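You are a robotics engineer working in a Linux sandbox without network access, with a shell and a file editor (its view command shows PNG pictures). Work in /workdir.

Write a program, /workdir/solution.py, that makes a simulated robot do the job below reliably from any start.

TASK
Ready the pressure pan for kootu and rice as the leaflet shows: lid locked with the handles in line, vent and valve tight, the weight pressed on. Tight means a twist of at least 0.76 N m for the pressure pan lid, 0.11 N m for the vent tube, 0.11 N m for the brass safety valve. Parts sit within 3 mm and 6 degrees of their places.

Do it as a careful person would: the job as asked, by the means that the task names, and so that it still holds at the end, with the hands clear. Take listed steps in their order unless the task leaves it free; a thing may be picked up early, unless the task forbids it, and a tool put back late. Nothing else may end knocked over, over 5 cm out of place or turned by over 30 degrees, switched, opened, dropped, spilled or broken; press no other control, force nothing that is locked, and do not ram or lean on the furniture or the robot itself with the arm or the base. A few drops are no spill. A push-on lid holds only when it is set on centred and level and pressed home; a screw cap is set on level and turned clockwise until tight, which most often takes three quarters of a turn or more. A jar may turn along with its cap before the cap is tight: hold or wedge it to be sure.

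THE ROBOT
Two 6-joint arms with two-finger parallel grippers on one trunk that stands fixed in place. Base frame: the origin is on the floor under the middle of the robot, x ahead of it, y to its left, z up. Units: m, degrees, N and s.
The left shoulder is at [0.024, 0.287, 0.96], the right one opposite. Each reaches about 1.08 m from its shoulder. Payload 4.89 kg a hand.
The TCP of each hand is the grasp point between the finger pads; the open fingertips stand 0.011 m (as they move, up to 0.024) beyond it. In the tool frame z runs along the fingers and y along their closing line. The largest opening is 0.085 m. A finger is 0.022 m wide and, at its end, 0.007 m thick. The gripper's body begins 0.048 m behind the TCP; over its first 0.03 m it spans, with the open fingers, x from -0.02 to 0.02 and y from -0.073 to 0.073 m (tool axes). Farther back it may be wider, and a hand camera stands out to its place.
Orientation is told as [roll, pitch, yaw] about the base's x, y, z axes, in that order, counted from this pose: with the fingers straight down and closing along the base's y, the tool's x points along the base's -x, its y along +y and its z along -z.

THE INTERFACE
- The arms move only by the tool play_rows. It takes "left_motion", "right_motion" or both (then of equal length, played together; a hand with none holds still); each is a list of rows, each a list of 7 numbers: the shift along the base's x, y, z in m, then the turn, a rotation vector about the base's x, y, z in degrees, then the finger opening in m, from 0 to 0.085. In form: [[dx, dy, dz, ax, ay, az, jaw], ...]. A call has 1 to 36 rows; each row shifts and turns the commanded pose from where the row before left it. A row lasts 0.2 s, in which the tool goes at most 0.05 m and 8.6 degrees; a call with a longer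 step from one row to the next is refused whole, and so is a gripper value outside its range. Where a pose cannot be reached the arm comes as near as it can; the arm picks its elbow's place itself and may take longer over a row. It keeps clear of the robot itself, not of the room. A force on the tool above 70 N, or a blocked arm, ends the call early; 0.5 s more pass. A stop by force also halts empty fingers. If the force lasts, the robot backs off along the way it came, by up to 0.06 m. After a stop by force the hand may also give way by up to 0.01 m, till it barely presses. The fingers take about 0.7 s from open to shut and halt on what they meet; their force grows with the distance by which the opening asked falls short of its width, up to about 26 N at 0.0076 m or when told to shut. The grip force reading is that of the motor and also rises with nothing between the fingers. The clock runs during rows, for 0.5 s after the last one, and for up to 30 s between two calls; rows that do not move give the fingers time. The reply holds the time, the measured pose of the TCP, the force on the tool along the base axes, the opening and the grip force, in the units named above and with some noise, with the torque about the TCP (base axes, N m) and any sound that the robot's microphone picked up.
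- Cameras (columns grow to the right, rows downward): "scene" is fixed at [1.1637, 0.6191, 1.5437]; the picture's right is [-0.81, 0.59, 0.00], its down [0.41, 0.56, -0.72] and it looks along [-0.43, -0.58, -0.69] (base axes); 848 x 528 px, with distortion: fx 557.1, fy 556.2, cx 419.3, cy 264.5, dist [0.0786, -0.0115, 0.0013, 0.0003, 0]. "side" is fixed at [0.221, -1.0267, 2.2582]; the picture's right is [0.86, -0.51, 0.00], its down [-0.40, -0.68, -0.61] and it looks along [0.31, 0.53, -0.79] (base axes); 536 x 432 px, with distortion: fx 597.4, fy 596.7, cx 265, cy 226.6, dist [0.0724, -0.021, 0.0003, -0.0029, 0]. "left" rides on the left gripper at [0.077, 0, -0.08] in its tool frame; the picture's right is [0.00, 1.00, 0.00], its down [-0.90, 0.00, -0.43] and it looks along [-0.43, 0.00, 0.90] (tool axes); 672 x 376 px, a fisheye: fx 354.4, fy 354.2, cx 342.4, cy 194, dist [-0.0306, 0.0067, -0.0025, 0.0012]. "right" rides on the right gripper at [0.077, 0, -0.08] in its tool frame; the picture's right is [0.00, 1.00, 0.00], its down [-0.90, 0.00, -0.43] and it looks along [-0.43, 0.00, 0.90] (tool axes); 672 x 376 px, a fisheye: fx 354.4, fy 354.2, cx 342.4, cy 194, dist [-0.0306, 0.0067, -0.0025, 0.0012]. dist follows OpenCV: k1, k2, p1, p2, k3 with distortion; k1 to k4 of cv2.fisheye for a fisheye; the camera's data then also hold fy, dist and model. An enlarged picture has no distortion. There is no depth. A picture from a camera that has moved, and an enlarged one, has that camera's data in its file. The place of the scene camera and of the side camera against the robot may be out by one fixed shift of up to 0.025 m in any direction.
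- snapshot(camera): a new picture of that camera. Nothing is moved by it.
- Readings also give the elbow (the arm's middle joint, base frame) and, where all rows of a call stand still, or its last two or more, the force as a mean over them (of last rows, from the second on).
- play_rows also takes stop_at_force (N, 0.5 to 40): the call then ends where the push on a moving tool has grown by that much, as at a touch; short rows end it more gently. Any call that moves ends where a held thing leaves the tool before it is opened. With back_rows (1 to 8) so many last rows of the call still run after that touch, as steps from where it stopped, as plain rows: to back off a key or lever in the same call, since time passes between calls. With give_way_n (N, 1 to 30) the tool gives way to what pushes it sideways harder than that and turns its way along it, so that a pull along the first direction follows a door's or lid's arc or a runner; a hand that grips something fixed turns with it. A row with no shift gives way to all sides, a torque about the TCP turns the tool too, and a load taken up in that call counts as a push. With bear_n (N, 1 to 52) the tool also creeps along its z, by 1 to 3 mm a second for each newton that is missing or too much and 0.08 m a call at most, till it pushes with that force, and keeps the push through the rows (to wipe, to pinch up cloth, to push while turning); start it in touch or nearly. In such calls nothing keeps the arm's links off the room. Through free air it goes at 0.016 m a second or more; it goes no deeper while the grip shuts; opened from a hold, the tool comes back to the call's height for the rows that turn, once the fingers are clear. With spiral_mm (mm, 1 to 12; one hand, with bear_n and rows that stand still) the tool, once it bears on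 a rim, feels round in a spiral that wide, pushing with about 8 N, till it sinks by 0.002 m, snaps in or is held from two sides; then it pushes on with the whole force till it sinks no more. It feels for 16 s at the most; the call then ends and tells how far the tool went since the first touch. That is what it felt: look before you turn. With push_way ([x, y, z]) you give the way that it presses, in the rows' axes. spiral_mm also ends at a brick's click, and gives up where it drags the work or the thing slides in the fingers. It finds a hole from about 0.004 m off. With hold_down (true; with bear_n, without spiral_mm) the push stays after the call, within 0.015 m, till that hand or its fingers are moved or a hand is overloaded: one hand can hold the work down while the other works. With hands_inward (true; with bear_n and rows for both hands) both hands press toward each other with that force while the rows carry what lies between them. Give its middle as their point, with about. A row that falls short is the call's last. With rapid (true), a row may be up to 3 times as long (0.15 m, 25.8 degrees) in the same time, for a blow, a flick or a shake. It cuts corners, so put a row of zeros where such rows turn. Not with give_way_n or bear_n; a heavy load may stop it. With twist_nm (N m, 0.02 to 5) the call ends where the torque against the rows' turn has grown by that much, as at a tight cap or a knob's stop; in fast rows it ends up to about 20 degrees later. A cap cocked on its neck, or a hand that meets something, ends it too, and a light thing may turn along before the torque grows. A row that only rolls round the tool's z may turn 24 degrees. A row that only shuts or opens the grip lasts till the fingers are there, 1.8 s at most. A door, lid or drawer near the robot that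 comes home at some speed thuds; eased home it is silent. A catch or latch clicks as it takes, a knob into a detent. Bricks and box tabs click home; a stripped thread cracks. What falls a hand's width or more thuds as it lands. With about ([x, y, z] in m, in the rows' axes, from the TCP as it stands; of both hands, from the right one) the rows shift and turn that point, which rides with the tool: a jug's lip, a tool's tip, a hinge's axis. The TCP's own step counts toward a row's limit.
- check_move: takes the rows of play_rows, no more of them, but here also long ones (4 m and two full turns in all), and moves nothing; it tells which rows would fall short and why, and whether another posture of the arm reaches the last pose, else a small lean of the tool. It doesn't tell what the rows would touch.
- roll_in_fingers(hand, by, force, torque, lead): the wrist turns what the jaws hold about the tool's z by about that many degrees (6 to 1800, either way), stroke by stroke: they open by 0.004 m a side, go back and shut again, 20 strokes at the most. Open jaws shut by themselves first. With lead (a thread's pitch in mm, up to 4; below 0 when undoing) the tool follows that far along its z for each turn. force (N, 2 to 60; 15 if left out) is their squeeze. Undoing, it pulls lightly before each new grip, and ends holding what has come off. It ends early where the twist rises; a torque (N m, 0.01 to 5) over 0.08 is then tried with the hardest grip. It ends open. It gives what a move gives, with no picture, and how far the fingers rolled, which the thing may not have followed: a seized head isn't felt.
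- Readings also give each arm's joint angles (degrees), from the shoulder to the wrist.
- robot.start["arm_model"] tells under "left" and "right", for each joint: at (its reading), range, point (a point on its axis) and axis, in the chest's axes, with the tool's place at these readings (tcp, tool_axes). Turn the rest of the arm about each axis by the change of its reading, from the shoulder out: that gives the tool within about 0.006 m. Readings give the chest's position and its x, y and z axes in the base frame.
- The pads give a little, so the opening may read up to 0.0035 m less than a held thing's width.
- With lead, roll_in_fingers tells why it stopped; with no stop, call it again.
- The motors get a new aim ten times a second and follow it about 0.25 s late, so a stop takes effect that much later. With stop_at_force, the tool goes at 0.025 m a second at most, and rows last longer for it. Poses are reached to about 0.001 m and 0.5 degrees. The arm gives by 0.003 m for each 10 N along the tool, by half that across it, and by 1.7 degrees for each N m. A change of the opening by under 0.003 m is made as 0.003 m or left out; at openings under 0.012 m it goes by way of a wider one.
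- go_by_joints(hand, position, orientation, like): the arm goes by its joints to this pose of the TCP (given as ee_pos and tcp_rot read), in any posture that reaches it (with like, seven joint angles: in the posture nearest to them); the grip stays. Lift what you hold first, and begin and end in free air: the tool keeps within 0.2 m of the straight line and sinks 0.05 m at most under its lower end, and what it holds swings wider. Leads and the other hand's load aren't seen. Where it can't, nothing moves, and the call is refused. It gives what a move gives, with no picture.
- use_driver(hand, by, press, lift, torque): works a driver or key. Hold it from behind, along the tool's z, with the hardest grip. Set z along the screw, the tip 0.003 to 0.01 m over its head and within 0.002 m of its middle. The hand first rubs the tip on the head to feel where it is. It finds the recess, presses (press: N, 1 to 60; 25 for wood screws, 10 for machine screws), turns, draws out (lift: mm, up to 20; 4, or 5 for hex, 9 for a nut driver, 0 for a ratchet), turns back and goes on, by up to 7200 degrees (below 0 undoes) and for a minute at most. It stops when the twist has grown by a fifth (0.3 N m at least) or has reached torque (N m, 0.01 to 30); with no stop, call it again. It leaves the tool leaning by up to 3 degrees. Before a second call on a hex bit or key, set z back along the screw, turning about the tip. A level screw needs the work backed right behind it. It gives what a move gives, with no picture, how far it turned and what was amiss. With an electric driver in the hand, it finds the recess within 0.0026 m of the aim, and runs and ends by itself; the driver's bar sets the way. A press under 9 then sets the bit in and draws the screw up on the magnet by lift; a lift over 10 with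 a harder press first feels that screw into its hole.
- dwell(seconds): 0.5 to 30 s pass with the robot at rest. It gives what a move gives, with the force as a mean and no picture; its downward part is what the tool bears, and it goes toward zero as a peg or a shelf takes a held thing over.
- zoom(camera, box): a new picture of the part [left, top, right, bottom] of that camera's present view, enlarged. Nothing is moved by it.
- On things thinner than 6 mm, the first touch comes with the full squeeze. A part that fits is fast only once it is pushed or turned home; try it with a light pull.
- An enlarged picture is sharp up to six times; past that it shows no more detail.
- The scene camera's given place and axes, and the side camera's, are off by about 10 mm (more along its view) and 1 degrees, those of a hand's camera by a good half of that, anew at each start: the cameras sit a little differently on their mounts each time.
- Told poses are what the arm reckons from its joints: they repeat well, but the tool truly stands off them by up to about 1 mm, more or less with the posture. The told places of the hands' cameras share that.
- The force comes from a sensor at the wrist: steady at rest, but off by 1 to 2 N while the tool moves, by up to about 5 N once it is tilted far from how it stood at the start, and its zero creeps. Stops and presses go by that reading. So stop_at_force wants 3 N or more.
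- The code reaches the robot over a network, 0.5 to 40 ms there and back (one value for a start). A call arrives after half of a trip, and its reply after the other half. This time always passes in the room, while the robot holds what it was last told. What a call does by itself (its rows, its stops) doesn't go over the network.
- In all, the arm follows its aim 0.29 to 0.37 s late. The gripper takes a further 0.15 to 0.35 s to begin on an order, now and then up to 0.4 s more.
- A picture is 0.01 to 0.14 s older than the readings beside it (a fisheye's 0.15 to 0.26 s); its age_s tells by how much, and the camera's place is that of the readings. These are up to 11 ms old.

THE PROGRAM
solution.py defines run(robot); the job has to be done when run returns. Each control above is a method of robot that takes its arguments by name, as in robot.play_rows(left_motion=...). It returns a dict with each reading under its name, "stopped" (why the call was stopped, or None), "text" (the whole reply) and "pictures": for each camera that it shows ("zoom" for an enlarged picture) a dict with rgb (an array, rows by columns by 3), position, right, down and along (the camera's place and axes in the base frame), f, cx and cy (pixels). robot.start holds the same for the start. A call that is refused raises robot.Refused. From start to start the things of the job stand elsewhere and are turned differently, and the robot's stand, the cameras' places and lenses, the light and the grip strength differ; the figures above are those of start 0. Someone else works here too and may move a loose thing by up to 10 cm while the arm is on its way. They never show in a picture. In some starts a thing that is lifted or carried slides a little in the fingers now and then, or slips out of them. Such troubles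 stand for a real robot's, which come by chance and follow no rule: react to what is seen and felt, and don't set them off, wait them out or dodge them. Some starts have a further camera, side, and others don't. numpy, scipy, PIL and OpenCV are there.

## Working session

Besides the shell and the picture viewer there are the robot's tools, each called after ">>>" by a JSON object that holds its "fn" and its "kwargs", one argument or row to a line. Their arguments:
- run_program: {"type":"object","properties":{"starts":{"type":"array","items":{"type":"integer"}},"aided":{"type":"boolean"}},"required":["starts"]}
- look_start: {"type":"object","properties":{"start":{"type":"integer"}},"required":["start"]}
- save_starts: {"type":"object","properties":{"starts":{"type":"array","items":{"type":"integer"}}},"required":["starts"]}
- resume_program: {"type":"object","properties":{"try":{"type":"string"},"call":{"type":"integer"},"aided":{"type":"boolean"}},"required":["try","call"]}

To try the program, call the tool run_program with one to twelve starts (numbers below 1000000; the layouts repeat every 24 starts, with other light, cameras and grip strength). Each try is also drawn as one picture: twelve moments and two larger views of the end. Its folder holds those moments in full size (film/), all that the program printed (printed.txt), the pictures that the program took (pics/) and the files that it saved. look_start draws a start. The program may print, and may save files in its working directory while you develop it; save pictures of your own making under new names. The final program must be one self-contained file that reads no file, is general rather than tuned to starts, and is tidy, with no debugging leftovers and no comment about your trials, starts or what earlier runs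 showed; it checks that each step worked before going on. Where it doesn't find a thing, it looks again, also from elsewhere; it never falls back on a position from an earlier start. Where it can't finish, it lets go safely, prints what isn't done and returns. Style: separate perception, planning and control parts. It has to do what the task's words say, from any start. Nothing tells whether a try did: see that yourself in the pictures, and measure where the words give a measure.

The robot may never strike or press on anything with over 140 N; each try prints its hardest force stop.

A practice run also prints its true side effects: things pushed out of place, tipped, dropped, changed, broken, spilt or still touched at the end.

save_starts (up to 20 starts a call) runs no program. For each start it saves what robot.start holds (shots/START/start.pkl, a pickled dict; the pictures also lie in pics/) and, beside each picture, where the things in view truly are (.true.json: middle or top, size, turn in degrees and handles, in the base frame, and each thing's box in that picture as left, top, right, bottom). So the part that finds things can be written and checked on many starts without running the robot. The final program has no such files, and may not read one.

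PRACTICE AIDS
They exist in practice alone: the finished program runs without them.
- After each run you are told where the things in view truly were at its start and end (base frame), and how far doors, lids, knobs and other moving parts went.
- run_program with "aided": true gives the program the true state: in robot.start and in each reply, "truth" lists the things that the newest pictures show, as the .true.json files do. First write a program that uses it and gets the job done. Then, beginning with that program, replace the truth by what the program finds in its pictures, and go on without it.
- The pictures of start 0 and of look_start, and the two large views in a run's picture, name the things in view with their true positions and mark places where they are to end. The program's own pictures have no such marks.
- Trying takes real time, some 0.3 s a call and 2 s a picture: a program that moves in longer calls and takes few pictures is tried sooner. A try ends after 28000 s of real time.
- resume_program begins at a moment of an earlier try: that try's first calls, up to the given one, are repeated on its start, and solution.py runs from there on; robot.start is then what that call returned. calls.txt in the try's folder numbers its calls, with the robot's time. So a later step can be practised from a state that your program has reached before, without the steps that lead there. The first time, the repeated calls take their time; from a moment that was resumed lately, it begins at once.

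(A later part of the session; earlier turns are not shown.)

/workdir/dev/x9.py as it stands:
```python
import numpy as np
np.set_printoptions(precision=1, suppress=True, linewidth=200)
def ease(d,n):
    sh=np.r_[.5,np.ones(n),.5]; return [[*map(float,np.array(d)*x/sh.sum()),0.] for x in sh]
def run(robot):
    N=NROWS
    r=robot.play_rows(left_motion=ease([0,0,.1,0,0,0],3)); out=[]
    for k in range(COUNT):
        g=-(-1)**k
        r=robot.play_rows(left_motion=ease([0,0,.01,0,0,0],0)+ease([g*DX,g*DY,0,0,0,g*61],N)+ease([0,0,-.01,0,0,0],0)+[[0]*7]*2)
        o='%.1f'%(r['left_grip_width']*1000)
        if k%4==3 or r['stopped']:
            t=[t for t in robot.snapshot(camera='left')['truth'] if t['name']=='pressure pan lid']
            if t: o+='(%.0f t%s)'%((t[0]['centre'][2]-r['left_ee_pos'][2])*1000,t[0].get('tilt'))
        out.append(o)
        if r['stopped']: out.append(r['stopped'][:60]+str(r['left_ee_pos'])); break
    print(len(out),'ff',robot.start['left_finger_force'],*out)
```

```bash
cd /workdir && cat src/4_planning.py src/5_control.py
```

```text
# ======================================================================================
# Planning: reach, grips, routes and where the pan has to stand
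# ======================================================================================

ARM_BASES = {"left": vec(0.06, 0.42), "right": vec(0.06, -0.42)}
CAMERA_PLACE = vec(0.077, 0, -0.08)
YAW_LIMIT = 122
LID_FOOT = 0.105                  # the height of the closed lid's foot above the pan's
WEIGHT_FOOT = 0.0205              # that of the weight's foot above the vent tube's


def spare_reach(side, p):
    """How much farther out an upright hand could go at that height."""
    stretch = np.sqrt(max(0.817 ** 2 - (p[2] - 0.718) ** 2, 0)) + 0.1
    return np.hypot(stretch, 0.134) - norm(p[:2] - ARM_BASES[side])


def under_wrist(tool):
    """Where the TCP would be if the hand hung upright from the same place of the wrist."""
    return tool.p - 0.275 * (tool.R[:, 2] + UP)


def within_reach(side, tool, spare=0.006):
    """The tool pose, drawn in toward the shoulder as far as the arm needs."""
    short = max(0.0, *(spare - spare_reach(side, p) for p in (tool.p, under_wrist(tool))))
    return tool.shifted(np.r_[unit(ARM_BASES[side] - tool.p[:2]) * short, 0])


def upright(tool):
    """A tool pose with its axes swapped so that z points up and the yaw is the hand's."""
    return Pose(tool.p, tool.R @ FINGERS_DOWN)


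def viewing_pose(target, distance, yaw=0.0, slant=0.0, ahead=17.0, aside=0.0):
    """The tool pose whose camera sees the target so many degrees off the fingers' direction."""
    pose = hand_pose([0, 0, 0], yaw, slant)
    sight = turn([aside, -ahead, 0]) @ UP
    return pose.shifted(target - pose @ (CAMERA_PLACE + distance * sight))


class Grip:
    """How a thing is held: the fingertips' place and the hand's yaw and slant in the thing's frame.

    opening, release: the fingers' gap before and after; hover: the height of the last look;
    sag: how far the thing's own weight may tip it in the fingers;
    droop: how much lower it may come to hang if it slides;
    slack: how much higher it may be held if the fingers meet something on their way down.
    """

    def __init__(self, tips, width, opening, release, hover, yaw=0.0, slant=0.0, sag=0.0,
                 droop=0.006, slack=0.003):
        self.tool = hand_pose(tips, yaw, slant) @ Pose(-UP * fingertip(width))
        self.pinch = Pose(UP * (fingertip(width) - 0.006))      # in the tool's axes
        self.width, self.opening, self.release = width, opening, release
        self.hover, self.sag, self.droop, self.slack = hover, sag, droop, slack


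def wall_grip(food_top):
    """An inner pan is held by its wall, as deep as its food allows: the deeper, the less it sags."""
    return Grip((0, -0.0645, food_top), 0.0032, 0.022, 0.0125, 0.061 - food_top, sag=6, droop=0.036)


GRIPS = {TRIVET: Grip((-0.0645, 0, 0.086), 0.0221, 0.040, 0.031, 0.030, sag=1.5, droop=0.02),
         RICE: wall_grip(0.026),
         CABBAGE: wall_grip(0.029),
         COVER: Grip((0, 0, 0.0115), 0.0174, 0.036, 0.030, 0.030),
         LID: Grip((-0.0255, 0, 0.0390), 0.0582, 0.075, 0.072, 0.028, yaw=90, sag=1.5, droop=0.012),
         RED_WASHER: Grip((0, 0, -0.0058), 0.0221, 0.036, 0.032, 0.024),
         BLACK_WASHER: Grip((0, 0, -0.0058), 0.0259, 0.040, 0.036, 0.024),
         VENT: Grip((0, 0, 0.002), 0.0189, 0.034, 0.028, 0.048),
         VALVE: Grip((0, 0, 0.0025), 0.0250, 0.040, 0.034, 0.026),
         WEIGHT: Grip((0, 0, 0.028), 0.0221, 0.038, 0.036, 0.030)}
# along a toppled fitting's x: the edge to tip it over and the place to hold it; its width there
TOPPLED_HOLDS = {LYING_VENT: (0.008, -0.0215, 0.0093), LYING_VALVE: (0.0085, -0.0005, 0.0245),
                 UPTURNED_VALVE: (0.0125, 0.0035, 0.0245), LYING_WEIGHT: (0.038, 0.018, 0.0226)}
LID_HANDLE_GRIP = Grip((0.094, 0, 0.017), 0.0499, 0.062, 0.064, 0.035, yaw=180)
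PAN_HANDLE_WIDTH = 0.0317
PAN_HANDLE_TOOL = hand_pose((0.207, 0, 0.087), 180, 70) @ Pose(-UP * fingertip(PAN_HANDLE_WIDTH))


def hand_hull(opening):
    """Points on the underside of the fingers, knuckles, body and camera, in the tool's axes."""
    tip, half = fingertip(opening), opening / 2

    def both(*ys):
        return np.r_[ys, np.negative(ys)]

    return np.vstack([grid(both(0.011), both(half, half + 0.014), [tip]),
                      grid(span(0.02, 0.02), both(0, half + 0.015, half + 0.03), [tip - 0.040]),
                      grid(span(0.04, 0.02), span(0.06, 0.02), [tip - 0.066]),
                      grid([0.06, 0.08, 0.1], span(0.04, 0.02), [-0.060])])


def columns(shape, pose):
    """A thing as upright cylinders: rows of x, y, radius and top."""
    return np.array([[*(pose @ vec(x, 0, 0))[:2], radius, pose.p[2] + top]
                     for x, radius, top in shape.columns])


def underside(shape):
    return np.vstack([circlet(radius * share, 0, max(6, int(300 * radius * share))) + [x, 0, 0]
                      for x, radius, _ in shape.columns for share in (0.5, 1.0)])


def headroom(points, obstacles, margin):
    """How far the points could sink before one comes within the margin of an obstacle."""
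    near = norm(points[:, None, :2] - obstacles[:, :2]) < obstacles[:, 2] + margin
    return np.where(near, points[:, 2:] - obstacles[:, 3], 1.0).min(initial=1.0)


def clear_above(pose, hull, obstacles):
    return pose.raised(max(0.0, 0.012 - headroom(pose @ hull, obstacles, 0.015)))


def best_turn(side, shape, pose, obstacles, liked_yaw):
    """Among the poses in which a thing looks alike, the one whose grip suits the hand best."""
    grip, step = GRIPS[shape], shape.period or 15
    hull = hand_hull(grip.opening)

    def cost(option):
        tool = option @ grip.tool
        yaw = upright(tool).yaw
        tight = sum(headroom(tool @ hull, obstacles, m) < 0.003 for m in (0.002, 0.006, 0.012, 0.02))
        short = max(0.0, 0.02 - spare_reach(side, under_wrist(tool) + UP * grip.hover))
        return 1e4 * (abs(yaw) > YAW_LIMIT) + 150 * tight + 2e4 * short + abs(yaw - liked_yaw)

    first = pose if shape.period else pose @ level_pose([0, 0, 0], -pose.yaw)
    return min((first @ level_pose([0, 0, 0], a) for a in range(0, 360, step)), key=cost)


def posture(tool, near_yaw=0.0):
    """A tool pose as place, lean and yaw, in which motions are straight."""
    pose = upright(tool)
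    return np.r_[pose.p, swing(pose.R[:, 2]), near_yaw + wrap(pose.yaw - near_yaw)]


def pose_of(state):
    return Pose(state[:3], turn(state[3:6]) @ turn_z(state[6]) @ FINGERS_DOWN)


def route(side, start, yaw, goal, hull, obstacles, spare):
    """Waypoints that lead up, across at a height that clears the obstacles, and down."""
    z = max(start.p[2], goal.p[2])
    ends = posture(start.at_height(z), yaw), posture(goal.at_height(z))
    z = max(clear_above(pose_of(state), hull, obstacles).p[2] for state in np.linspace(*ends, 30))
    return [within_reach(side, end.at_height(z), spare) for end in (start, goal)
            if z > end.p[2] + 0.002] + [goal]


def path_rows(start, yaw, waypoints, stride, sweep):
    """The steps (shift, turn) along the waypoints, eased in and out on each stretch."""
    rows, here, last = [], posture(start, yaw), start
    for waypoint in waypoints:
        change = posture(waypoint) - here
        length = max(norm(change[:3]) / stride, (norm(change[3:6]) + abs(change[6])) / sweep)
        shares = np.r_[0.5, np.ones(int(length)), 0.5] if length > 0.5 else np.ones(1)
        for share in np.cumsum(shares) / shares.sum():
            pose = pose_of(here + share * change)
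            rows.append(np.r_[pose.p - last.p, turn_vector(pose.R @ last.R.T)])
            last = pose
        here = here + change
    return rows


def levelled(shape, pose):
    """The level pose nearest to a fitted one."""
    return level_pose(pose @ shape.pivot - shape.pivot, pose.yaw)


def on_table(shape, pose, eye):
    """The level pose on the table that lies on the same line of sight as a fitted one."""
    sight, level = pose @ shape.pivot - eye, levelled(shape, pose)
    return level.shifted(sight * (TABLE_Z - level.p[2]) / sight[2])


def dipped(seat, angle, height):
    """An inner pan with only its far side down on its seat, and its axis over the seat at that height."""
    pose = seat.turned(turn(-angle * seat.R[:, 0]), seat.p + UP * height)
    return pose.raised(seat.p[2] - (pose @ vec(0, 0.062, 0))[2])


def as_gripped(grip, pose):
    """The pose that a leaning thing takes between fingers that close along a level line."""
    closing = pose.R @ grip.tool.R[:, 1]
    righting = np.degrees(np.cross(closing, unit(closing * [1, 1, 0])))
    return pose.turned(turn(righting), (pose @ grip.tool @ grip.pinch).p)


def leaning_in(pose):
    """An inner pan's pose as turned about its gripped rim, so that the hand leans off the pan's wall."""
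    return pose.turned(turn(-2.5 * pose.R[:, 0]), pose @ vec(0, -0.0645, 0.036))


def room_in_pan(pan, tool):
    """The shift that keeps the fingers off the pan's wall."""
    outward = (tool.p - pan.p) * [1, 1, 0]
    return -unit(outward) * max(0.0, norm(outward) - 0.063)


def nudging_pose(rice, direction):
    """The shut hand inside the rice pan, leaning off the pan's wall, and its free way to the rice pan's."""
    bearing = np.degrees(np.arctan2(direction[1], direction[0]))
    yaw = wrap(bearing, 180)
    slant = 14 if abs(yaw - bearing) < 1 else -14
    way, half_finger, wall = 0.006, 0.0108, 0.0638
    tips = rice @ vec(0, 0, 0.036) + direction * (wall - half_finger - way)
    return hand_pose(tips, yaw, slant) @ Pose(-UP * fingertip(0)), way


def righting_move(form, pose, spot, liked_yaw):
    """The grip and the new place of a toppled fitting, for one move toward standing it up.

    It is first laid on a clear spot with its foot ahead. There a slanted hand tips it over the
    edge of that foot, so far that it settles on it.
    """
    foot, hold, width = TOPPLED_HOLDS[form]
    gaps = width, width + 0.016, width + 0.016, 0.035
    if apart(pose, spot) < 0.03 and (abs(pose.yaw) < 25 or not form.period):
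        about = level_pose([0, 0, 0], 0 if form.period else -pose.yaw)
        tipped = spot @ Pose([-0.011, 0, 0], turn([0, 80, 0])) @ Pose([-foot, 0, 0])
        return Grip(about @ vec(hold, 0, 0.0075), *gaps, about.yaw, 32), tipped @ about.inverse()
    if not form.period:
        yaw = liked_yaw - pose.yaw
        return Grip((0, 0, 0.0025), *gaps, yaw, slack=0.009), level_pose(spot.p, -yaw)
    back = abs(pose.yaw) > YAW_LIMIT
    return Grip((hold, 0, 0.0025), *gaps, 180 * back, slack=0.009), level_pose(spot.p, 90 * back)


def reach_lacking(pan):
    """By how much the hands fall short of working upright, with some reach to spare, on a pan there."""
    return max(0.010 - spare_reach("left", pan @ vec(VALVE_SEAT[0], 0, 0.21)),
               0.022 - spare_reach("right", pan @ vec(0, 0, 0.18)))


def work_place(pan, places, seen, wood, tray):
    """The nearest pose of the pan, on the table and off the trays, that both hands reach upright."""
    lane = np.abs(places[:, 1] - pan.p[1]) < 0.11
    edge = np.percentile(places[wood & lane, 0], 0.5)
    best, least = pan, np.inf
    for shift in grid(np.arange(0, -0.33, -0.005), span(0.13, 0.005), [0]):
        pose = pan.shifted(shift)
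        near = norm(places[:, :2] - pose.p[:2]) < 0.099
        if pose.p[0] < edge + 0.07 or (tray & near).sum() > 2:
            continue
        cost = 20 * max(reach_lacking(pose), -0.003) + norm(shift * [1, 1.5, 0])
        if cost < least:
            best, least = pose, cost
    return best


# ======================================================================================
# Control: one hand with its camera
# ======================================================================================

EMPTY = 0.0007                    # shut fingers that read less than this hold nothing


class Hand:
    def __init__(self, robot, side):
        self.robot, self.side, self.heard = robot, side, ""
        self.read(robot.start)
        self.jaw = min(self.width, 0.085)
        self.lens = robot.start["pictures"].get(side) or robot.snapshot(camera=side)["pictures"][side]
        self.mount = self.pose.inverse() @ told_pose(self.lens)
        self.gains = white_balance(self.lens, self.pose, self.width)
        self.correction, self.calibrated = Pose([0, 0, 0]), False
        self.holds, self.load = None, None      # the shape in the fingers, its pose in the tool's axes

    def read(self, reply):
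        side = self.side
        angles = Rotation.from_euler("xyz", reply[side + "_tcp_rot"], degrees=True)
        self.pose = Pose(reply[side + "_ee_pos"], angles.as_matrix() @ FINGERS_DOWN)
        self.width = reply[side + "_grip_width"]
        self.force = vec(*reply.get(side + "_mean force", reply[side + "_force"]))
        self.torque = vec(*reply[side + "_wrist_torque"])
        self.heard += str(reply.get("heard") or "")
        joints = reply[side + "_joint angles"]
        self.wound = (joints[-1] - joints[0]) * (1 if side == "left" else -1)
        return reply

    def call(self, control, **arguments):
        return self.read(getattr(self.robot, control)(**arguments))

    def play(self, rows, **options):
        """Play steps (shift, turn) at the present opening; gives why they were stopped, if so."""
        rows = [[*map(float, row), float(self.jaw)] for row in rows]
        for first in range(0, len(rows), 36):
            reply = self.call("play_rows", **{self.side + "_motion": rows[first:first + 36]}, **options)
            if reply["stopped"]:
                return reply["stopped"]
        return None

    def rest(self, count=2, **options):
        return self.play(np.zeros((count, 6)), **options)

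    def go(self, *waypoints, stride=0.045, sweep=8.0):
        """Move through free air; a slight miss at the end is made up for."""
        if self.holds:
            stride = min(stride, 0.03)
        for way in (waypoints, waypoints[-1:]):
            stopped = self.play(path_rows(self.pose, self.wound, way, stride, sweep) + [np.zeros(6)] * 2)
            self.feel_load()
            if stopped:
                raise Trouble(f"the {self.side} hand did not get there ({stopped})")
            miss = norm(self.pose.p - way[-1].p)
            if not 0.002 < miss < 0.02:
                break
        if miss > 0.004:
            raise OutOfReach(self.side)

    def settle(self, pose):
        """Come down onto a place again till the level miss is slight; the arm ignores tiny steps."""
        for slight in (0.0003, 0.0004, 0.0005, 0.0006):
            miss = (pose.p - self.pose.p) * [1, 1, 0]
            if norm(miss) < slight:
                break
            up, down = np.r_[0.8 * miss + UP * 0.003, 0, 0, 0], vec(0, 0, -0.001, 0, 0, 0)
            self.play([up, down, down, down, np.zeros(6)])

    def rise(self, height):
        self.go(within_reach(self.side, self.pose.raised(height)), stride=0.015)

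    def feel(self, shift, force=4.0, stride=0.005, first=()):
        """Shift slowly; tells whether something was met on the way."""
        count = int(norm(shift) / stride) + 1
        rows = [*first] + [np.r_[shift / count, 0, 0, 0]] * count
        goal = self.pose.p + sum(rows)[:3]
        stopped = self.play(rows, stop_at_force=force)
        self.feel_load()
        if not stopped and norm(self.pose.p - goal) > 0.005:
            raise OutOfReach(self.side)
        return stopped is not None

    def lower_to(self, place, force=4.0, stride=0.005):
        """Sink slowly to a height or to a pose right below; tells whether something was met."""
        if not isinstance(place, Pose):
            return self.feel(UP * (place - self.pose.p[2]), force, stride)
        shift = place.p - self.pose.p
        return self.feel(UP * shift[2], force, stride, [np.r_[shift[:2], 0, 0, 0, 0]])

    def tug(self):
        """Pull lightly on the held thing; tells whether it is held back, and if so, eases off again."""
        before, step = self.pose.p[2], vec(0, 0, 0.001, 0, 0, 0)
        self.play([step] * 8 + [np.zeros(6)] * 2)
        self.feel_load()
        held_back = self.pose.p[2] - before < 0.002
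        if held_back:
            self.play([-step] * 4)
        return held_back

    def swivel(self, axis_point, angle, sweep=2.0, **options):
        """Turn about the vertical through a point."""
        count = int(abs(angle) / sweep) + 1
        about = [*map(float, (axis_point - self.pose.p)[:2]), 0.0]
        return self.play([vec(0, 0, 0, 0, 0, angle / count)] * count + [np.zeros(6)] * 3,
                         about=about, **options)

    def twist_about(self, axis_point, free_force):
        """The torque on the tool about the vertical through a point."""
        return (self.torque + np.cross(self.pose.p - axis_point, self.force - free_force))[2]

    def open(self, opening):
        self.jaw, self.holds, self.load = opening, None, None
        self.rest()

    def shut(self, shape, pose, width):
        """Close the fingers on a thing at that pose, and make sure that they hold it."""
        self.jaw = 0.0
        self.rest(3)
        if abs(self.width - width) > 0.003 or self.width < EMPTY:
            raise Trouble(f"the fingers missed the {shape.name}")
        self.holds, self.load, self.held_width = shape, self.pose.inverse() @ pose, self.width

    def feel_load(self):
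        if self.holds and self.width < max(EMPTY, self.held_width - 0.005):
            slip = Slip(self.holds, self.pose @ self.load)
            self.holds, self.load = None, None
            raise slip

    def hull(self):
        points = hand_hull(max(self.width, self.jaw))
        if self.holds not in GRIPS:
            return points
        return np.vstack([points, self.load @ underside(self.holds) + UP * GRIPS[self.holds].droop])

    def look(self, point=None, radius=None):
        """A view from the hand's camera: all of it, or enlarged around a point."""
        if point is None:
            picture = self.robot.snapshot(camera=self.side)["pictures"][self.side]
        else:
            sight = (self.pose @ self.mount @ self.correction).inverse() @ point
            size = vec(*self.lens["rgb"].shape[1::-1])
            half = np.clip(self.lens["f"] * np.arctan2(radius, norm(sight)), 56, size[1] / 2)
            middle = np.clip(to_pixels(self.lens, sight), half, size - half)
            box = [int(round(v)) for v in (*(middle - half), *(middle + half))]
            picture = self.robot.zoom(camera=self.side, box=box)["pictures"]["zoom"]
        return View(picture, self.correction, self.pose, self.width, self.gains)
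```

```bash
cd /workdir && cat src/2_shapes.py
```

```text
# ======================================================================================
# The shapes of the things: each in its own frame, z up from its foot, x along its handle
# ======================================================================================

TABLE_Z = 0.740
TRAY_Z = 0.744


class Ring:
    """A level circular edge.

    side: keep only the half near (1) or far from (-1) the eye; gap: the angle left out at a handle.
    """

    def __init__(self, radius, z, x=0.0, y=0.0, side=0, count=None, gap=0.0):
        self.radius, self.middle, self.side = radius, vec(x, y, z), side
        self.round = x == 0 and y == 0 and side <= 0
        count = count or int(np.clip(radius * 4000, 16, 120))
        angles = np.radians(gap / 2 + (np.arange(count) + 0.5) * (360 - gap) / count)
        self.outward = np.c_[np.cos(angles), np.sin(angles), np.zeros(count)]

    def samples(self, eye):
        outward = self.outward[self.side * (self.outward @ (eye - self.middle) - self.radius) >= 0]
        return self.middle + self.radius * outward, np.cross(UP, outward)


class Flanks:
    """The two outlines of an upright cylinder; from nearly along its axis, they don't show."""

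    round = False

    def __init__(self, radius, low, high, x=0.0):
        self.radius, self.x = radius, x
        self.heights = np.linspace(low, high, max(4, int((high - low) / 0.0025)))

    def samples(self, eye):
        bearing, distance = np.arctan2(eye[1], eye[0] - self.x), np.hypot(eye[1], eye[0] - self.x)
        if distance < 1.6 * self.radius:
            return np.zeros((2, 0, 3))
        spread = np.arccos(self.radius / distance)
        points = np.array([[self.x + self.radius * np.cos(a), self.radius * np.sin(a), z]
                           for a in (bearing - spread, bearing + spread) for z in self.heights])
        return points, np.tile(UP, (len(points), 1))


class Line:
    """Straight edges through a row of corners."""

    round = False

    def __init__(self, corners, spacing=0.004):
        corners = np.array(corners, float)
        points, tangents = [], []
        for a, b in zip(corners[:-1], corners[1:]):
            count = max(2, int(norm(b - a) / spacing))
            points += [a + (b - a) * (k + 1) / (count + 1) for k in range(count)]
            tangents += [unit(b - a)] * count
        self.fixed = np.array(points), np.array(tangents)

    def samples(self, eye):
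        return self.fixed


class Moved:
    """An edge that is given in another frame."""

    round = False

    def __init__(self, edge, frame):
        self.edge, self.frame = edge, frame

    def samples(self, eye):
        points, tangents = self.edge.samples(self.frame.inverse() @ eye)
        return self.frame @ points, tangents @ self.frame.R.T


def polar(radius, angle, z):
    return turn_z(angle) @ vec(radius, 0, z)


def circlet(radius, z, count=8):
    return np.array([polar(radius, 360 * k / count, z) for k in range(count)])


def mirrored(corners):
    return [Line(corners), Line(np.array(corners) * [1, -1, 1])]


class Shape:
    """What a thing looks like.

    edges: its sharp edges; colours: (colour, points) that hold however it is turned about z;
    marks: the same for points that turn with it; period: the turn after which it looks alike;
    columns: upright cylinders (x, radius, top) that hold it.
    """

    def __init__(self, name, radius, height, edges, colours=(), marks=(), period=0,
                 rest_z=TRAY_Z, pivot_z=None, columns=None):
        self.name, self.radius, self.height, self.edges = name, radius, height, edges
        self.colours = [(colour, np.array(points, float)) for colour, points in colours]
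        self.marks = [(colour, np.array(points, float)) for colour, points in marks]
        self.period, self.rest_z, self.small = period, rest_z, radius < 0.03
        self.columns = columns or [(0, radius, height)]
        self.pivot = vec(0, 0, height / 2 if pivot_z is None else pivot_z)

    def samples(self, eye, round_only=False):
        found = [edge.samples(eye) for edge in self.edges if edge.round or not round_only]
        return np.concatenate([f[0] for f in found]), np.concatenate([f[1] for f in found])


def pan_shape():
    z, edges = 0.112, [Ring(0.0841, 0.112)]
    for lug in range(0, 360, 60):
        edges += [Line([polar(0.0968, lug + a, z) for a in np.linspace(-15.4, 8.6, 7)]),
                  Line([polar(0.0898, lug + a, z) for a in np.linspace(12, 41, 7)]),
                  Line([polar(0.0968, lug + 8.6, z), polar(0.0898, lug + 11.4, z)], 0.0012),
                  Line([polar(0.0968, lug - 15.4, z), polar(0.0898, lug - 18.4, z)], 0.0012)]
    handle = [(x, y, 0.106) for x in np.linspace(0.115, 0.215, 6) for y in (-0.009, 0.009)]
    return Shape("pressure pan", 0.097, z, edges, [("plain", circlet(0.087, z, 12))],
                 [("black", handle)], period=360, rest_z=TABLE_Z, pivot_z=z,
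                 columns=[(0, 0.097, z)] + [(x, 0.02, 0.108) for x in np.linspace(0.11, 0.215, 6)])


def trivet_shape():
    z, edges = 0.007, [Ring(0.0788, 0.0068), Ring(0.0635, 0.0068, count=40)]
    for radius, count in ((0.016, 6), (0.033, 12), (0.050, 18)):
        edges += [Ring(0.0036, z, x, y, count=8) for x, y, _ in circlet(radius, z, count)]
    grips = [(x, y, 0.095) for x in (-0.072, 0.072) for y in (-0.006, 0, 0.006)]
    return Shape("trivet", 0.079, 0.100, edges, [("plain", circlet(0.073, z, 12))],
                 [("black", grips)], period=180, pivot_z=z)


def trivet_tops_shape():
    """The tops of the trivet's two lifting strips, which still show when something stands on it."""
    corners = vec((0.069, -0.011), (0.0747, -0.011), (0.0747, 0.011), (0.069, 0.011))
    edges = [Line([(side * x, y, 0.0965) for x, y in corners], 0.0012) for side in (1, -1)]
    return Shape("trivet", 0.079, 0.100, edges, marks=TRIVET.marks, period=180, pivot_z=0.100)


def inner_pan_shape(name, colour):
    food = np.vstack([circlet(0.028, 0.031, 5), circlet(0.046, 0.031, 11)])
    return Shape(name, 0.066, 0.044, [Ring(0.0662, 0.0436), Ring(0.0643, 0.0442)],
                 [(colour, food), ("not spot", circlet(0.004, 0.025, 5))], pivot_z=0.044)


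def stud_edges(boss, stud, top, x=0.0, z=0.0):
    return [Ring(boss, z, x), Flanks(stud, z + 0.003, z + top - 0.002, x),
            Ring(stud - 0.0009, z + top, x)]


VENT_SEAT = vec(0, 0, 0.0378)
VALVE_SEAT = vec(-0.050, 0, 0.036)


def lid_shape():
    edges = [Ring(0.0996, 0.0123, gap=32)]
    edges += stud_edges(0.0118, 0.004, 0.0118, VENT_SEAT[0], VENT_SEAT[2])
    edges += stud_edges(0.0134, 0.005, 0.0116, VALVE_SEAT[0], VALVE_SEAT[2])
    edges += mirrored([(0.082, 0.0246, 0.030), (0.099, 0.0241, 0.0298), (0.118, 0.0199, 0.029),
                       (0.136, 0.0172, 0.0283), (0.162, 0.0145, 0.026)])
    handle = [(x, y, 0.028) for x in np.linspace(0.09, 0.21, 6) for y in (-0.009, 0.009)]
    return Shape("lid", 0.101, 0.050, edges, [("plain", circlet(0.088, 0.015, 12))],
                 [("black", handle)], period=360,
                 columns=[(0, 0.101, 0.020), (0, 0.078, 0.038), (0, 0.006, 0.05), (-0.05, 0.006, 0.05)]
                 + [(x, 0.022, 0.032) for x in np.linspace(0.1, 0.215, 6)])


def washer_edges(outer, inner):
    return [Ring(outer, 0.0005, side=1), Ring(outer, 0.0015, side=-1),
            Ring(inner, 0.0015, side=1, count=24), Ring(inner, 0.0005, side=-1, count=24)]


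def washer_shape(name, colour, outer, inner):
    return Shape(name, outer, 0.002, washer_edges(outer, inner),
                 [(colour, circlet((outer + inner) / 2, 0.002)),
                  ("not " + colour, np.vstack([circlet(outer + 0.004, 0.002), circlet(0, 0.002)]))],
                 rest_z=0.753)


def vent_shape():
    edges = [Ring(0.003, 0.042, count=24), Ring(0.0013, 0.042), Flanks(0.0046, 0.015, 0.038),
             Line([polar(0.0099, a, 0.013) for a in range(0, 361, 60)], 0.0012)]
    top = np.vstack([circlet(0.0068, 0.013), circlet(0.002, 0.042, 3)])
    return Shape("vent tube", 0.0098, 0.042, edges,
                 [("steel", top), ("not steel", circlet(0.017, 0.013))], period=60)


def near_rings(*rings):
    return [Ring(radius, z, side=1, count=24) for radius, z in rings]


def lying_shape(part, colour, middle, height, edges, marks=(), dip=0.0):
    """A fitting on its side with its foot toward x.

    middle: how far from the foot the origin lies; height: that of the fitting's axis there.
    """
    frame = Pose(UP * height, turn([0, -90 - dip, 0])) @ Pose(-UP * middle)
    colours = [(colour, circlet(0.003, 2 * height)), ("not " + colour, circlet(0.021, height))]
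    return Shape(part.name, 0.028, 2 * height, [Moved(edge, frame) for edge in edges], colours, marks, 360)


PAN = pan_shape()
TRIVET = trivet_shape()
TRIVET_TOPS = trivet_tops_shape()
RICE = inner_pan_shape("rice pan", "grey")
CABBAGE = inner_pan_shape("cabbage pan", "green")
COVER = Shape("cover", 0.067, 0.023, [Ring(0.0669, 0.006, side=-1), Ring(0.0087, 0.021, side=-1)],
              [("black", circlet(0.004, 0.023, 5)), ("plain", circlet(0.058, 0.007, 12))], pivot_z=0.007)
LID = lid_shape()
RED_WASHER = washer_shape("red washer", "red", 0.01096, 0.0043)
BLACK_WASHER = washer_shape("black washer", "black", 0.01296, 0.0053)
VENT = vent_shape()
VALVE = Shape("safety valve", 0.0125, 0.016,
              [Ring(0.00292, 0.0158, count=40), Ring(0.0123, 0.0132), Ring(0.0122, 0.004, side=1)],
              [("brass", circlet(0.0075, 0.015)), ("not brass", circlet(0.019, 0.012))])
WEIGHT = Shape("weight", 0.0115, 0.046,
               [Ring(0.0108, 0.0444), Ring(0.0109, 0.0271, side=1), Ring(0.0109, 0.025, side=1),
                Flanks(0.011, 0.032, 0.044), Flanks(0.0113, 0.002, 0.024)],
               [("black", np.vstack([circlet(0.007, 0.046), circlet(0, 0.046)])),
                ("not black", circlet(0.019, 0.040))])
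LYING_VENT = lying_shape(
    VENT, "steel", 0.0065, 0.0105,
    [Flanks(0.0046, 0.015, 0.038)] + near_rings((0.009, 0), (0.009, 0.013), (0.003, 0.042)),
    [("steel", grid([-0.012, -0.02, -0.028], [0], [0.011]))], dip=10)
LYING_VALVE = lying_shape(
    VALVE, "brass", 0.0085, 0.0125,
    [Flanks(0.012, 0.005, 0.010), Flanks(0.012, 0.011, 0.014), Flanks(0.0075, 0.001, 0.003)]
    + near_rings((0.0073, 0.0004), (0.0119, 0.0039), (0.012, 0.0102), (0.012, 0.0139)),
    [("not brass", grid([0.0075], [-0.0105, 0.0105], [0.018]))])
UPTURNED_VALVE = Shape(VALVE.name, 0.0125, 0.016,
                       [Ring(0.0118, 0.012), Ring(0.0071, 0.016), Ring(0.0059, 0.016)], VALVE.colours)
LYING_WEIGHT = lying_shape(
    WEIGHT, "black", 0.038, 0.0113,
    [Flanks(0.0109, 0.033, 0.044), Flanks(0.01125, 0.002, 0.021)]
    + near_rings((0.011, 0.0007), (0.011, 0.0226), (0.011, 0.0268), (0.0098, 0.046)),
    [("steel", grid([0.018, 0.026, 0.034], [0], [0.023]))])
TOPPLED = {VENT: [LYING_VENT], VALVE: [UPTURNED_VALVE, LYING_VALVE], WEIGHT: [LYING_WEIGHT]}
VENT_STUD = Shape("vent stud", 0.012, 0.012, stud_edges(0.0118, 0.004, 0.0118))
VALVE_STUD = Shape("valve stud", 0.0135, 0.012, stud_edges(0.0134, 0.005, 0.0116))
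HANDLE_END = grid([0.232], span(0.008, 0.004), [0.096, 0.100, 0.104])
BESIDE_HANDLE_END = grid([0.232], [-0.027, -0.023, 0.023, 0.027], [0.096, 0.100, 0.104])
SEATS = {VENT_STUD: VENT_SEAT, VALVE_STUD: VALVE_SEAT}
```

```bash
cd /workdir && ls runs | tail -50 | tr '\n' ' '; (echo "NROWS=12; COUNT=40; DX=.075; DY=.37"; cat dev/x9.py) > solution.py; for r in 057_start519:151 057_start521:158 057_start524:164 066_start541:166 ; do d=${r%:*}; n=${r#*:}; echo $d; grep -E "^ *($((n-1))|$n|$((n+1)))\b" runs/$d/calls.txt | cut -c1-260; done; head -5 runs/066_start542/calls.txt | cut -c1-200
```

```text
057_start508 057_start516 057_start517 057_start518 057_start519 057_start520 057_start521 057_start522 057_start523 057_start524 057_start525 058_start506 059_start506 060_start506 061_start506 062_start506 063_start506 064_start526 064_start527 064_start528 064_start529 064_start530 064_start531 064_start532 064_start533 064_start534 064_start535 064_start536 064_start537 065_start518 066_start538 066_start539 066_start540 066_start541 066_start542 066_start543 066_start544 066_start545 066_start546 066_start547 066_start548 066_start549 067_start541 068_start542 069_start541 070_start541 071_start541 072_start520 073_start520 valve_down 057_start519
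150 313.8 s play_rows
151 315.8 s play_rows
152 320.8 s play_rows
057_start521
157 333.1 s play_rows
158 334.7 s play_rows
159 340.1 s play_rows
057_start524
163 345.8 s play_rows
164 347.5 s play_rows
165 352.8 s play_rows
066_start541
165 368.7 s play_rows
166 370.4 s play_rows
167 374.9 s play_rows
1 2.6 s play_rows
2 5.0 s play_rows
3 5.1 s snapshot
4 16.3 s play_rows
5 16.3 s zoom
```

>>> {"fn": "resume_program", "kwargs": {
  "try": "057_start519",
  "call": 151,
  "aided": true
}}

```text
start 519: the program ran to its end; ended at 376 s after 18 calls; force stops 0; side effects: small cooker is still touched; picture: runs/074_start519/film.png
truly, at the start (base frame, m): pressure pan middle [0.762, -0.05, 0.796], turned -180.0 degrees; lifting trivet middle [0.661, -0.272, 0.794], turned -89.0 degrees; rice pan middle [0.655, -0.47, 0.766], turned -89.0 degrees; cabbage pan middle [0.834, -0.286, 0.766], turned -89.0 degrees; flat pan cover middle [0.828, -0.466, 0.755], turned -89.0 degrees; red washer middle [0.641, 0.412, 0.754], turned -89.0 degrees; black washer middle [0.644, 0.272, 0.754], turned -89.0 degrees; pressure pan lid middle [0.804, 0.275, 0.769], turned -89.0 degrees; vent tube middle [0.642, 0.342, 0.765], turned -89.0 degrees; brass safety valve middle [0.645, 0.202, 0.752], turned -89.0 degrees; small whistle weight middle [0.647, 0.132, 0.767], turned -89.0 degrees; teal tray middle [0.741, -0.368, 0.746], turned -89.0 degrees; teal tray middle [0.754, 0.274, 0.748], turned -89.0 degrees
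truly, at the end (base frame, m): pressure pan middle [0.703, -0.026, 0.796], turned 178.0 degrees; lifting trivet middle [0.769, -0.027, 0.795], turned -3.0 degrees; rice pan middle [0.77, -0.028, 0.774], turned -91.0 degrees; cabbage pan middle [0.77, -0.028, 0.813], turned -90.0 degrees; flat pan cover middle [0.77, -0.028, 0.841], turned -91.0 degrees; red washer middle [0.641, 0.412, 0.754], turned -89.0 degrees; black washer middle [0.644, 0.272, 0.754], turned -89.0 degrees; pressure pan lid middle [0.708, 0.137, 0.777], turned -127.0 degrees; vent tube middle [0.642, 0.342, 0.765], turned -89.0 degrees; brass safety valve middle [0.644, 0.202, 0.752], turned -90.0 degrees; small whistle weight middle [0.646, 0.132, 0.767], turned -89.0 degrees; teal tray middle [0.754, 0.274, 0.748], turned -89.0 degrees; leaflet middle [1.06, -0.063, 0.873], turned -93.0 degrees; teal tray middle [0.741, -0.368, 0.746], turned -89.0 degrees
truly, parts that move: second window handle turns from 0 (shut) to 90 (open) degrees: 0 at the start, 0 to 0 on the way, 0 at the end
14 ff 30.7 58.5 58.5 58.5 58.5(-34 t0) 58.5 58.5 58.5 58.5(-33 t0) 58.5 58.5 58.5 58.5(-33 t0) 0.0(-158 t5) stopped in row 10 (left hand): the held thing left the tool;[0.7638, 0.1802, 0.9363]
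```

>>> {"fn": "resume_program", "kwargs": {
  "try": "057_start521",
  "call": 158,
  "aided": true
}}

```text
start 521: the program ran to its end; ended at 524 s after 51 calls; force stops 0; side effects: small cooker is still touched; small lid is still touched; picture: runs/075_start521/film.png
truly, at the start (base frame, m): pressure pan middle [0.799, 0.044, 0.796], turned -177.0 degrees; lifting trivet middle [0.714, -0.189, 0.794], turned -87.0 degrees; rice pan middle [0.715, -0.387, 0.766], turned -87.0 degrees; cabbage pan middle [0.888, -0.198, 0.766], turned -87.0 degrees; flat pan cover middle [0.887, -0.378, 0.755], turned -87.0 degrees; red washer middle [0.688, 0.502, 0.754], turned -88.0 degrees; black washer middle [0.693, 0.362, 0.754], turned -88.0 degrees; pressure pan lid middle [0.853, 0.368, 0.769], turned -88.0 degrees; vent tube middle [0.691, 0.432, 0.765], turned -88.0 degrees; brass safety valve middle [0.695, 0.292, 0.752], turned -88.0 degrees; small whistle weight middle [0.698, 0.222, 0.767], turned -88.0 degrees; teal tray middle [0.803, 0.366, 0.748], turned -88.0 degrees; teal tray middle [0.797, -0.283, 0.746], turned -87.0 degrees
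truly, at the end (base frame, m): pressure pan middle [0.734, 0.046, 0.796], turned -178.0 degrees; lifting trivet middle [0.801, 0.047, 0.795], turned 1.0 degrees; rice pan middle [0.801, 0.046, 0.774], turned -84.0 degrees; cabbage pan middle [0.801, 0.047, 0.813], turned -85.0 degrees; flat pan cover middle [0.801, 0.048, 0.841], turned -86.0 degrees; red washer middle [0.688, 0.502, 0.754], turned -88.0 degrees; black washer middle [0.693, 0.362, 0.754], turned -88.0 degrees; pressure pan lid middle [0.853, 0.369, 0.893], turned -88.0 degrees; vent tube middle [0.691, 0.432, 0.765], turned -88.0 degrees; brass safety valve middle [0.695, 0.292, 0.752], turned -88.0 degrees; small whistle weight middle [0.698, 0.222, 0.767], turned -88.0 degrees; teal tray middle [0.803, 0.366, 0.748], turned -88.0 degrees; teal tray middle [0.797, -0.283, 0.746], turned -87.0 degrees
40 ff 20.6 58.5 58.5 58.5 58.5(-32 t0) 58.5 58.5 58.5 58.5(-33 t0) 58.5 58.5 58.5 58.5(-32 t0) 58.5 58.5 58.5 58.5(-32 t0) 58.5 58.5 58.5 58.5(-32 t0) 58.5 58.5 58.5 58.5(-33 t0) 58.5 58.5 58.5 58.5(-32 t0) 58.5 58.5 58.5 58.5(-32 t0) 58.5 58.5 58.5 58.5(-33 t0) 58.5 58.5 58.5 58.5(-32 t0)
```

>>> {"fn": "resume_program", "kwargs": {
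  "try": "057_start524",
  "call": 164,
  "aided": true
}}

```text
start 524: the program ran to its end; ended at 536 s after 51 calls; force stops 0; side effects: small cooker is still touched; small lid is still touched; picture: runs/076_start524/film.png
truly, at the start (base frame, m): pressure pan middle [0.807, 0.044, 0.796], turned 179.0 degrees; lifting trivet middle [0.725, -0.172, 0.794], turned -93.0 degrees; rice pan middle [0.704, -0.369, 0.766], turned -93.0 degrees; cabbage pan middle [0.897, -0.2, 0.766], turned -93.0 degrees; flat pan cover middle [0.877, -0.379, 0.755], turned -93.0 degrees; red washer middle [0.687, 0.505, 0.754], turned -90.0 degrees; black washer middle [0.687, 0.365, 0.754], turned -90.0 degrees; pressure pan lid middle [0.847, 0.366, 0.769], turned -90.0 degrees; vent tube middle [0.687, 0.435, 0.765], turned -90.0 degrees; brass safety valve middle [0.687, 0.295, 0.752], turned -90.0 degrees; small whistle weight middle [0.687, 0.225, 0.767], turned -90.0 degrees
truly, at the end (base frame, m): pressure pan middle [0.737, 0.045, 0.796], turned 178.0 degrees; lifting trivet middle [0.805, 0.042, 0.795], turned 177.0 degrees; rice pan middle [0.805, 0.043, 0.774], turned -96.0 degrees; cabbage pan middle [0.806, 0.044, 0.813], turned -97.0 degrees; flat pan cover middle [0.805, 0.043, 0.841], turned -97.0 degrees; red washer middle [0.687, 0.505, 0.754], turned -90.0 degrees; black washer middle [0.687, 0.365, 0.754], turned -90.0 degrees; pressure pan lid middle [0.847, 0.366, 0.892], turned -90.0 degrees; vent tube middle [0.687, 0.435, 0.765], turned -90.0 degrees; brass safety valve middle [0.687, 0.295, 0.752], turned -90.0 degrees; small whistle weight middle [0.687, 0.225, 0.767], turned -90.0 degrees; teal tray middle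 [0.797, 0.365, 0.748], turned -90.0 degrees; teal tray middle [0.797, -0.274, 0.746], turned -93.0 degrees
40 ff 39.7 58.3 58.3 58.3 58.3(-32 t0) 58.3 58.3 58.3 58.3(-32 t0) 58.3 58.3 58.3 58.3(-32 t0) 58.3 58.3 58.3 58.3(-32 t0) 58.3 58.3 58.3 58.3(-32 t0) 58.3 58.3 58.3 58.3(-33 t0) 58.3 58.3 58.3 58.3(-33 t0) 58.3 58.3 58.3 58.3(-32 t0) 58.3 58.3 58.3 58.3(-32 t0) 58.3 58.3 58.3 58.3(-33 t0)
```

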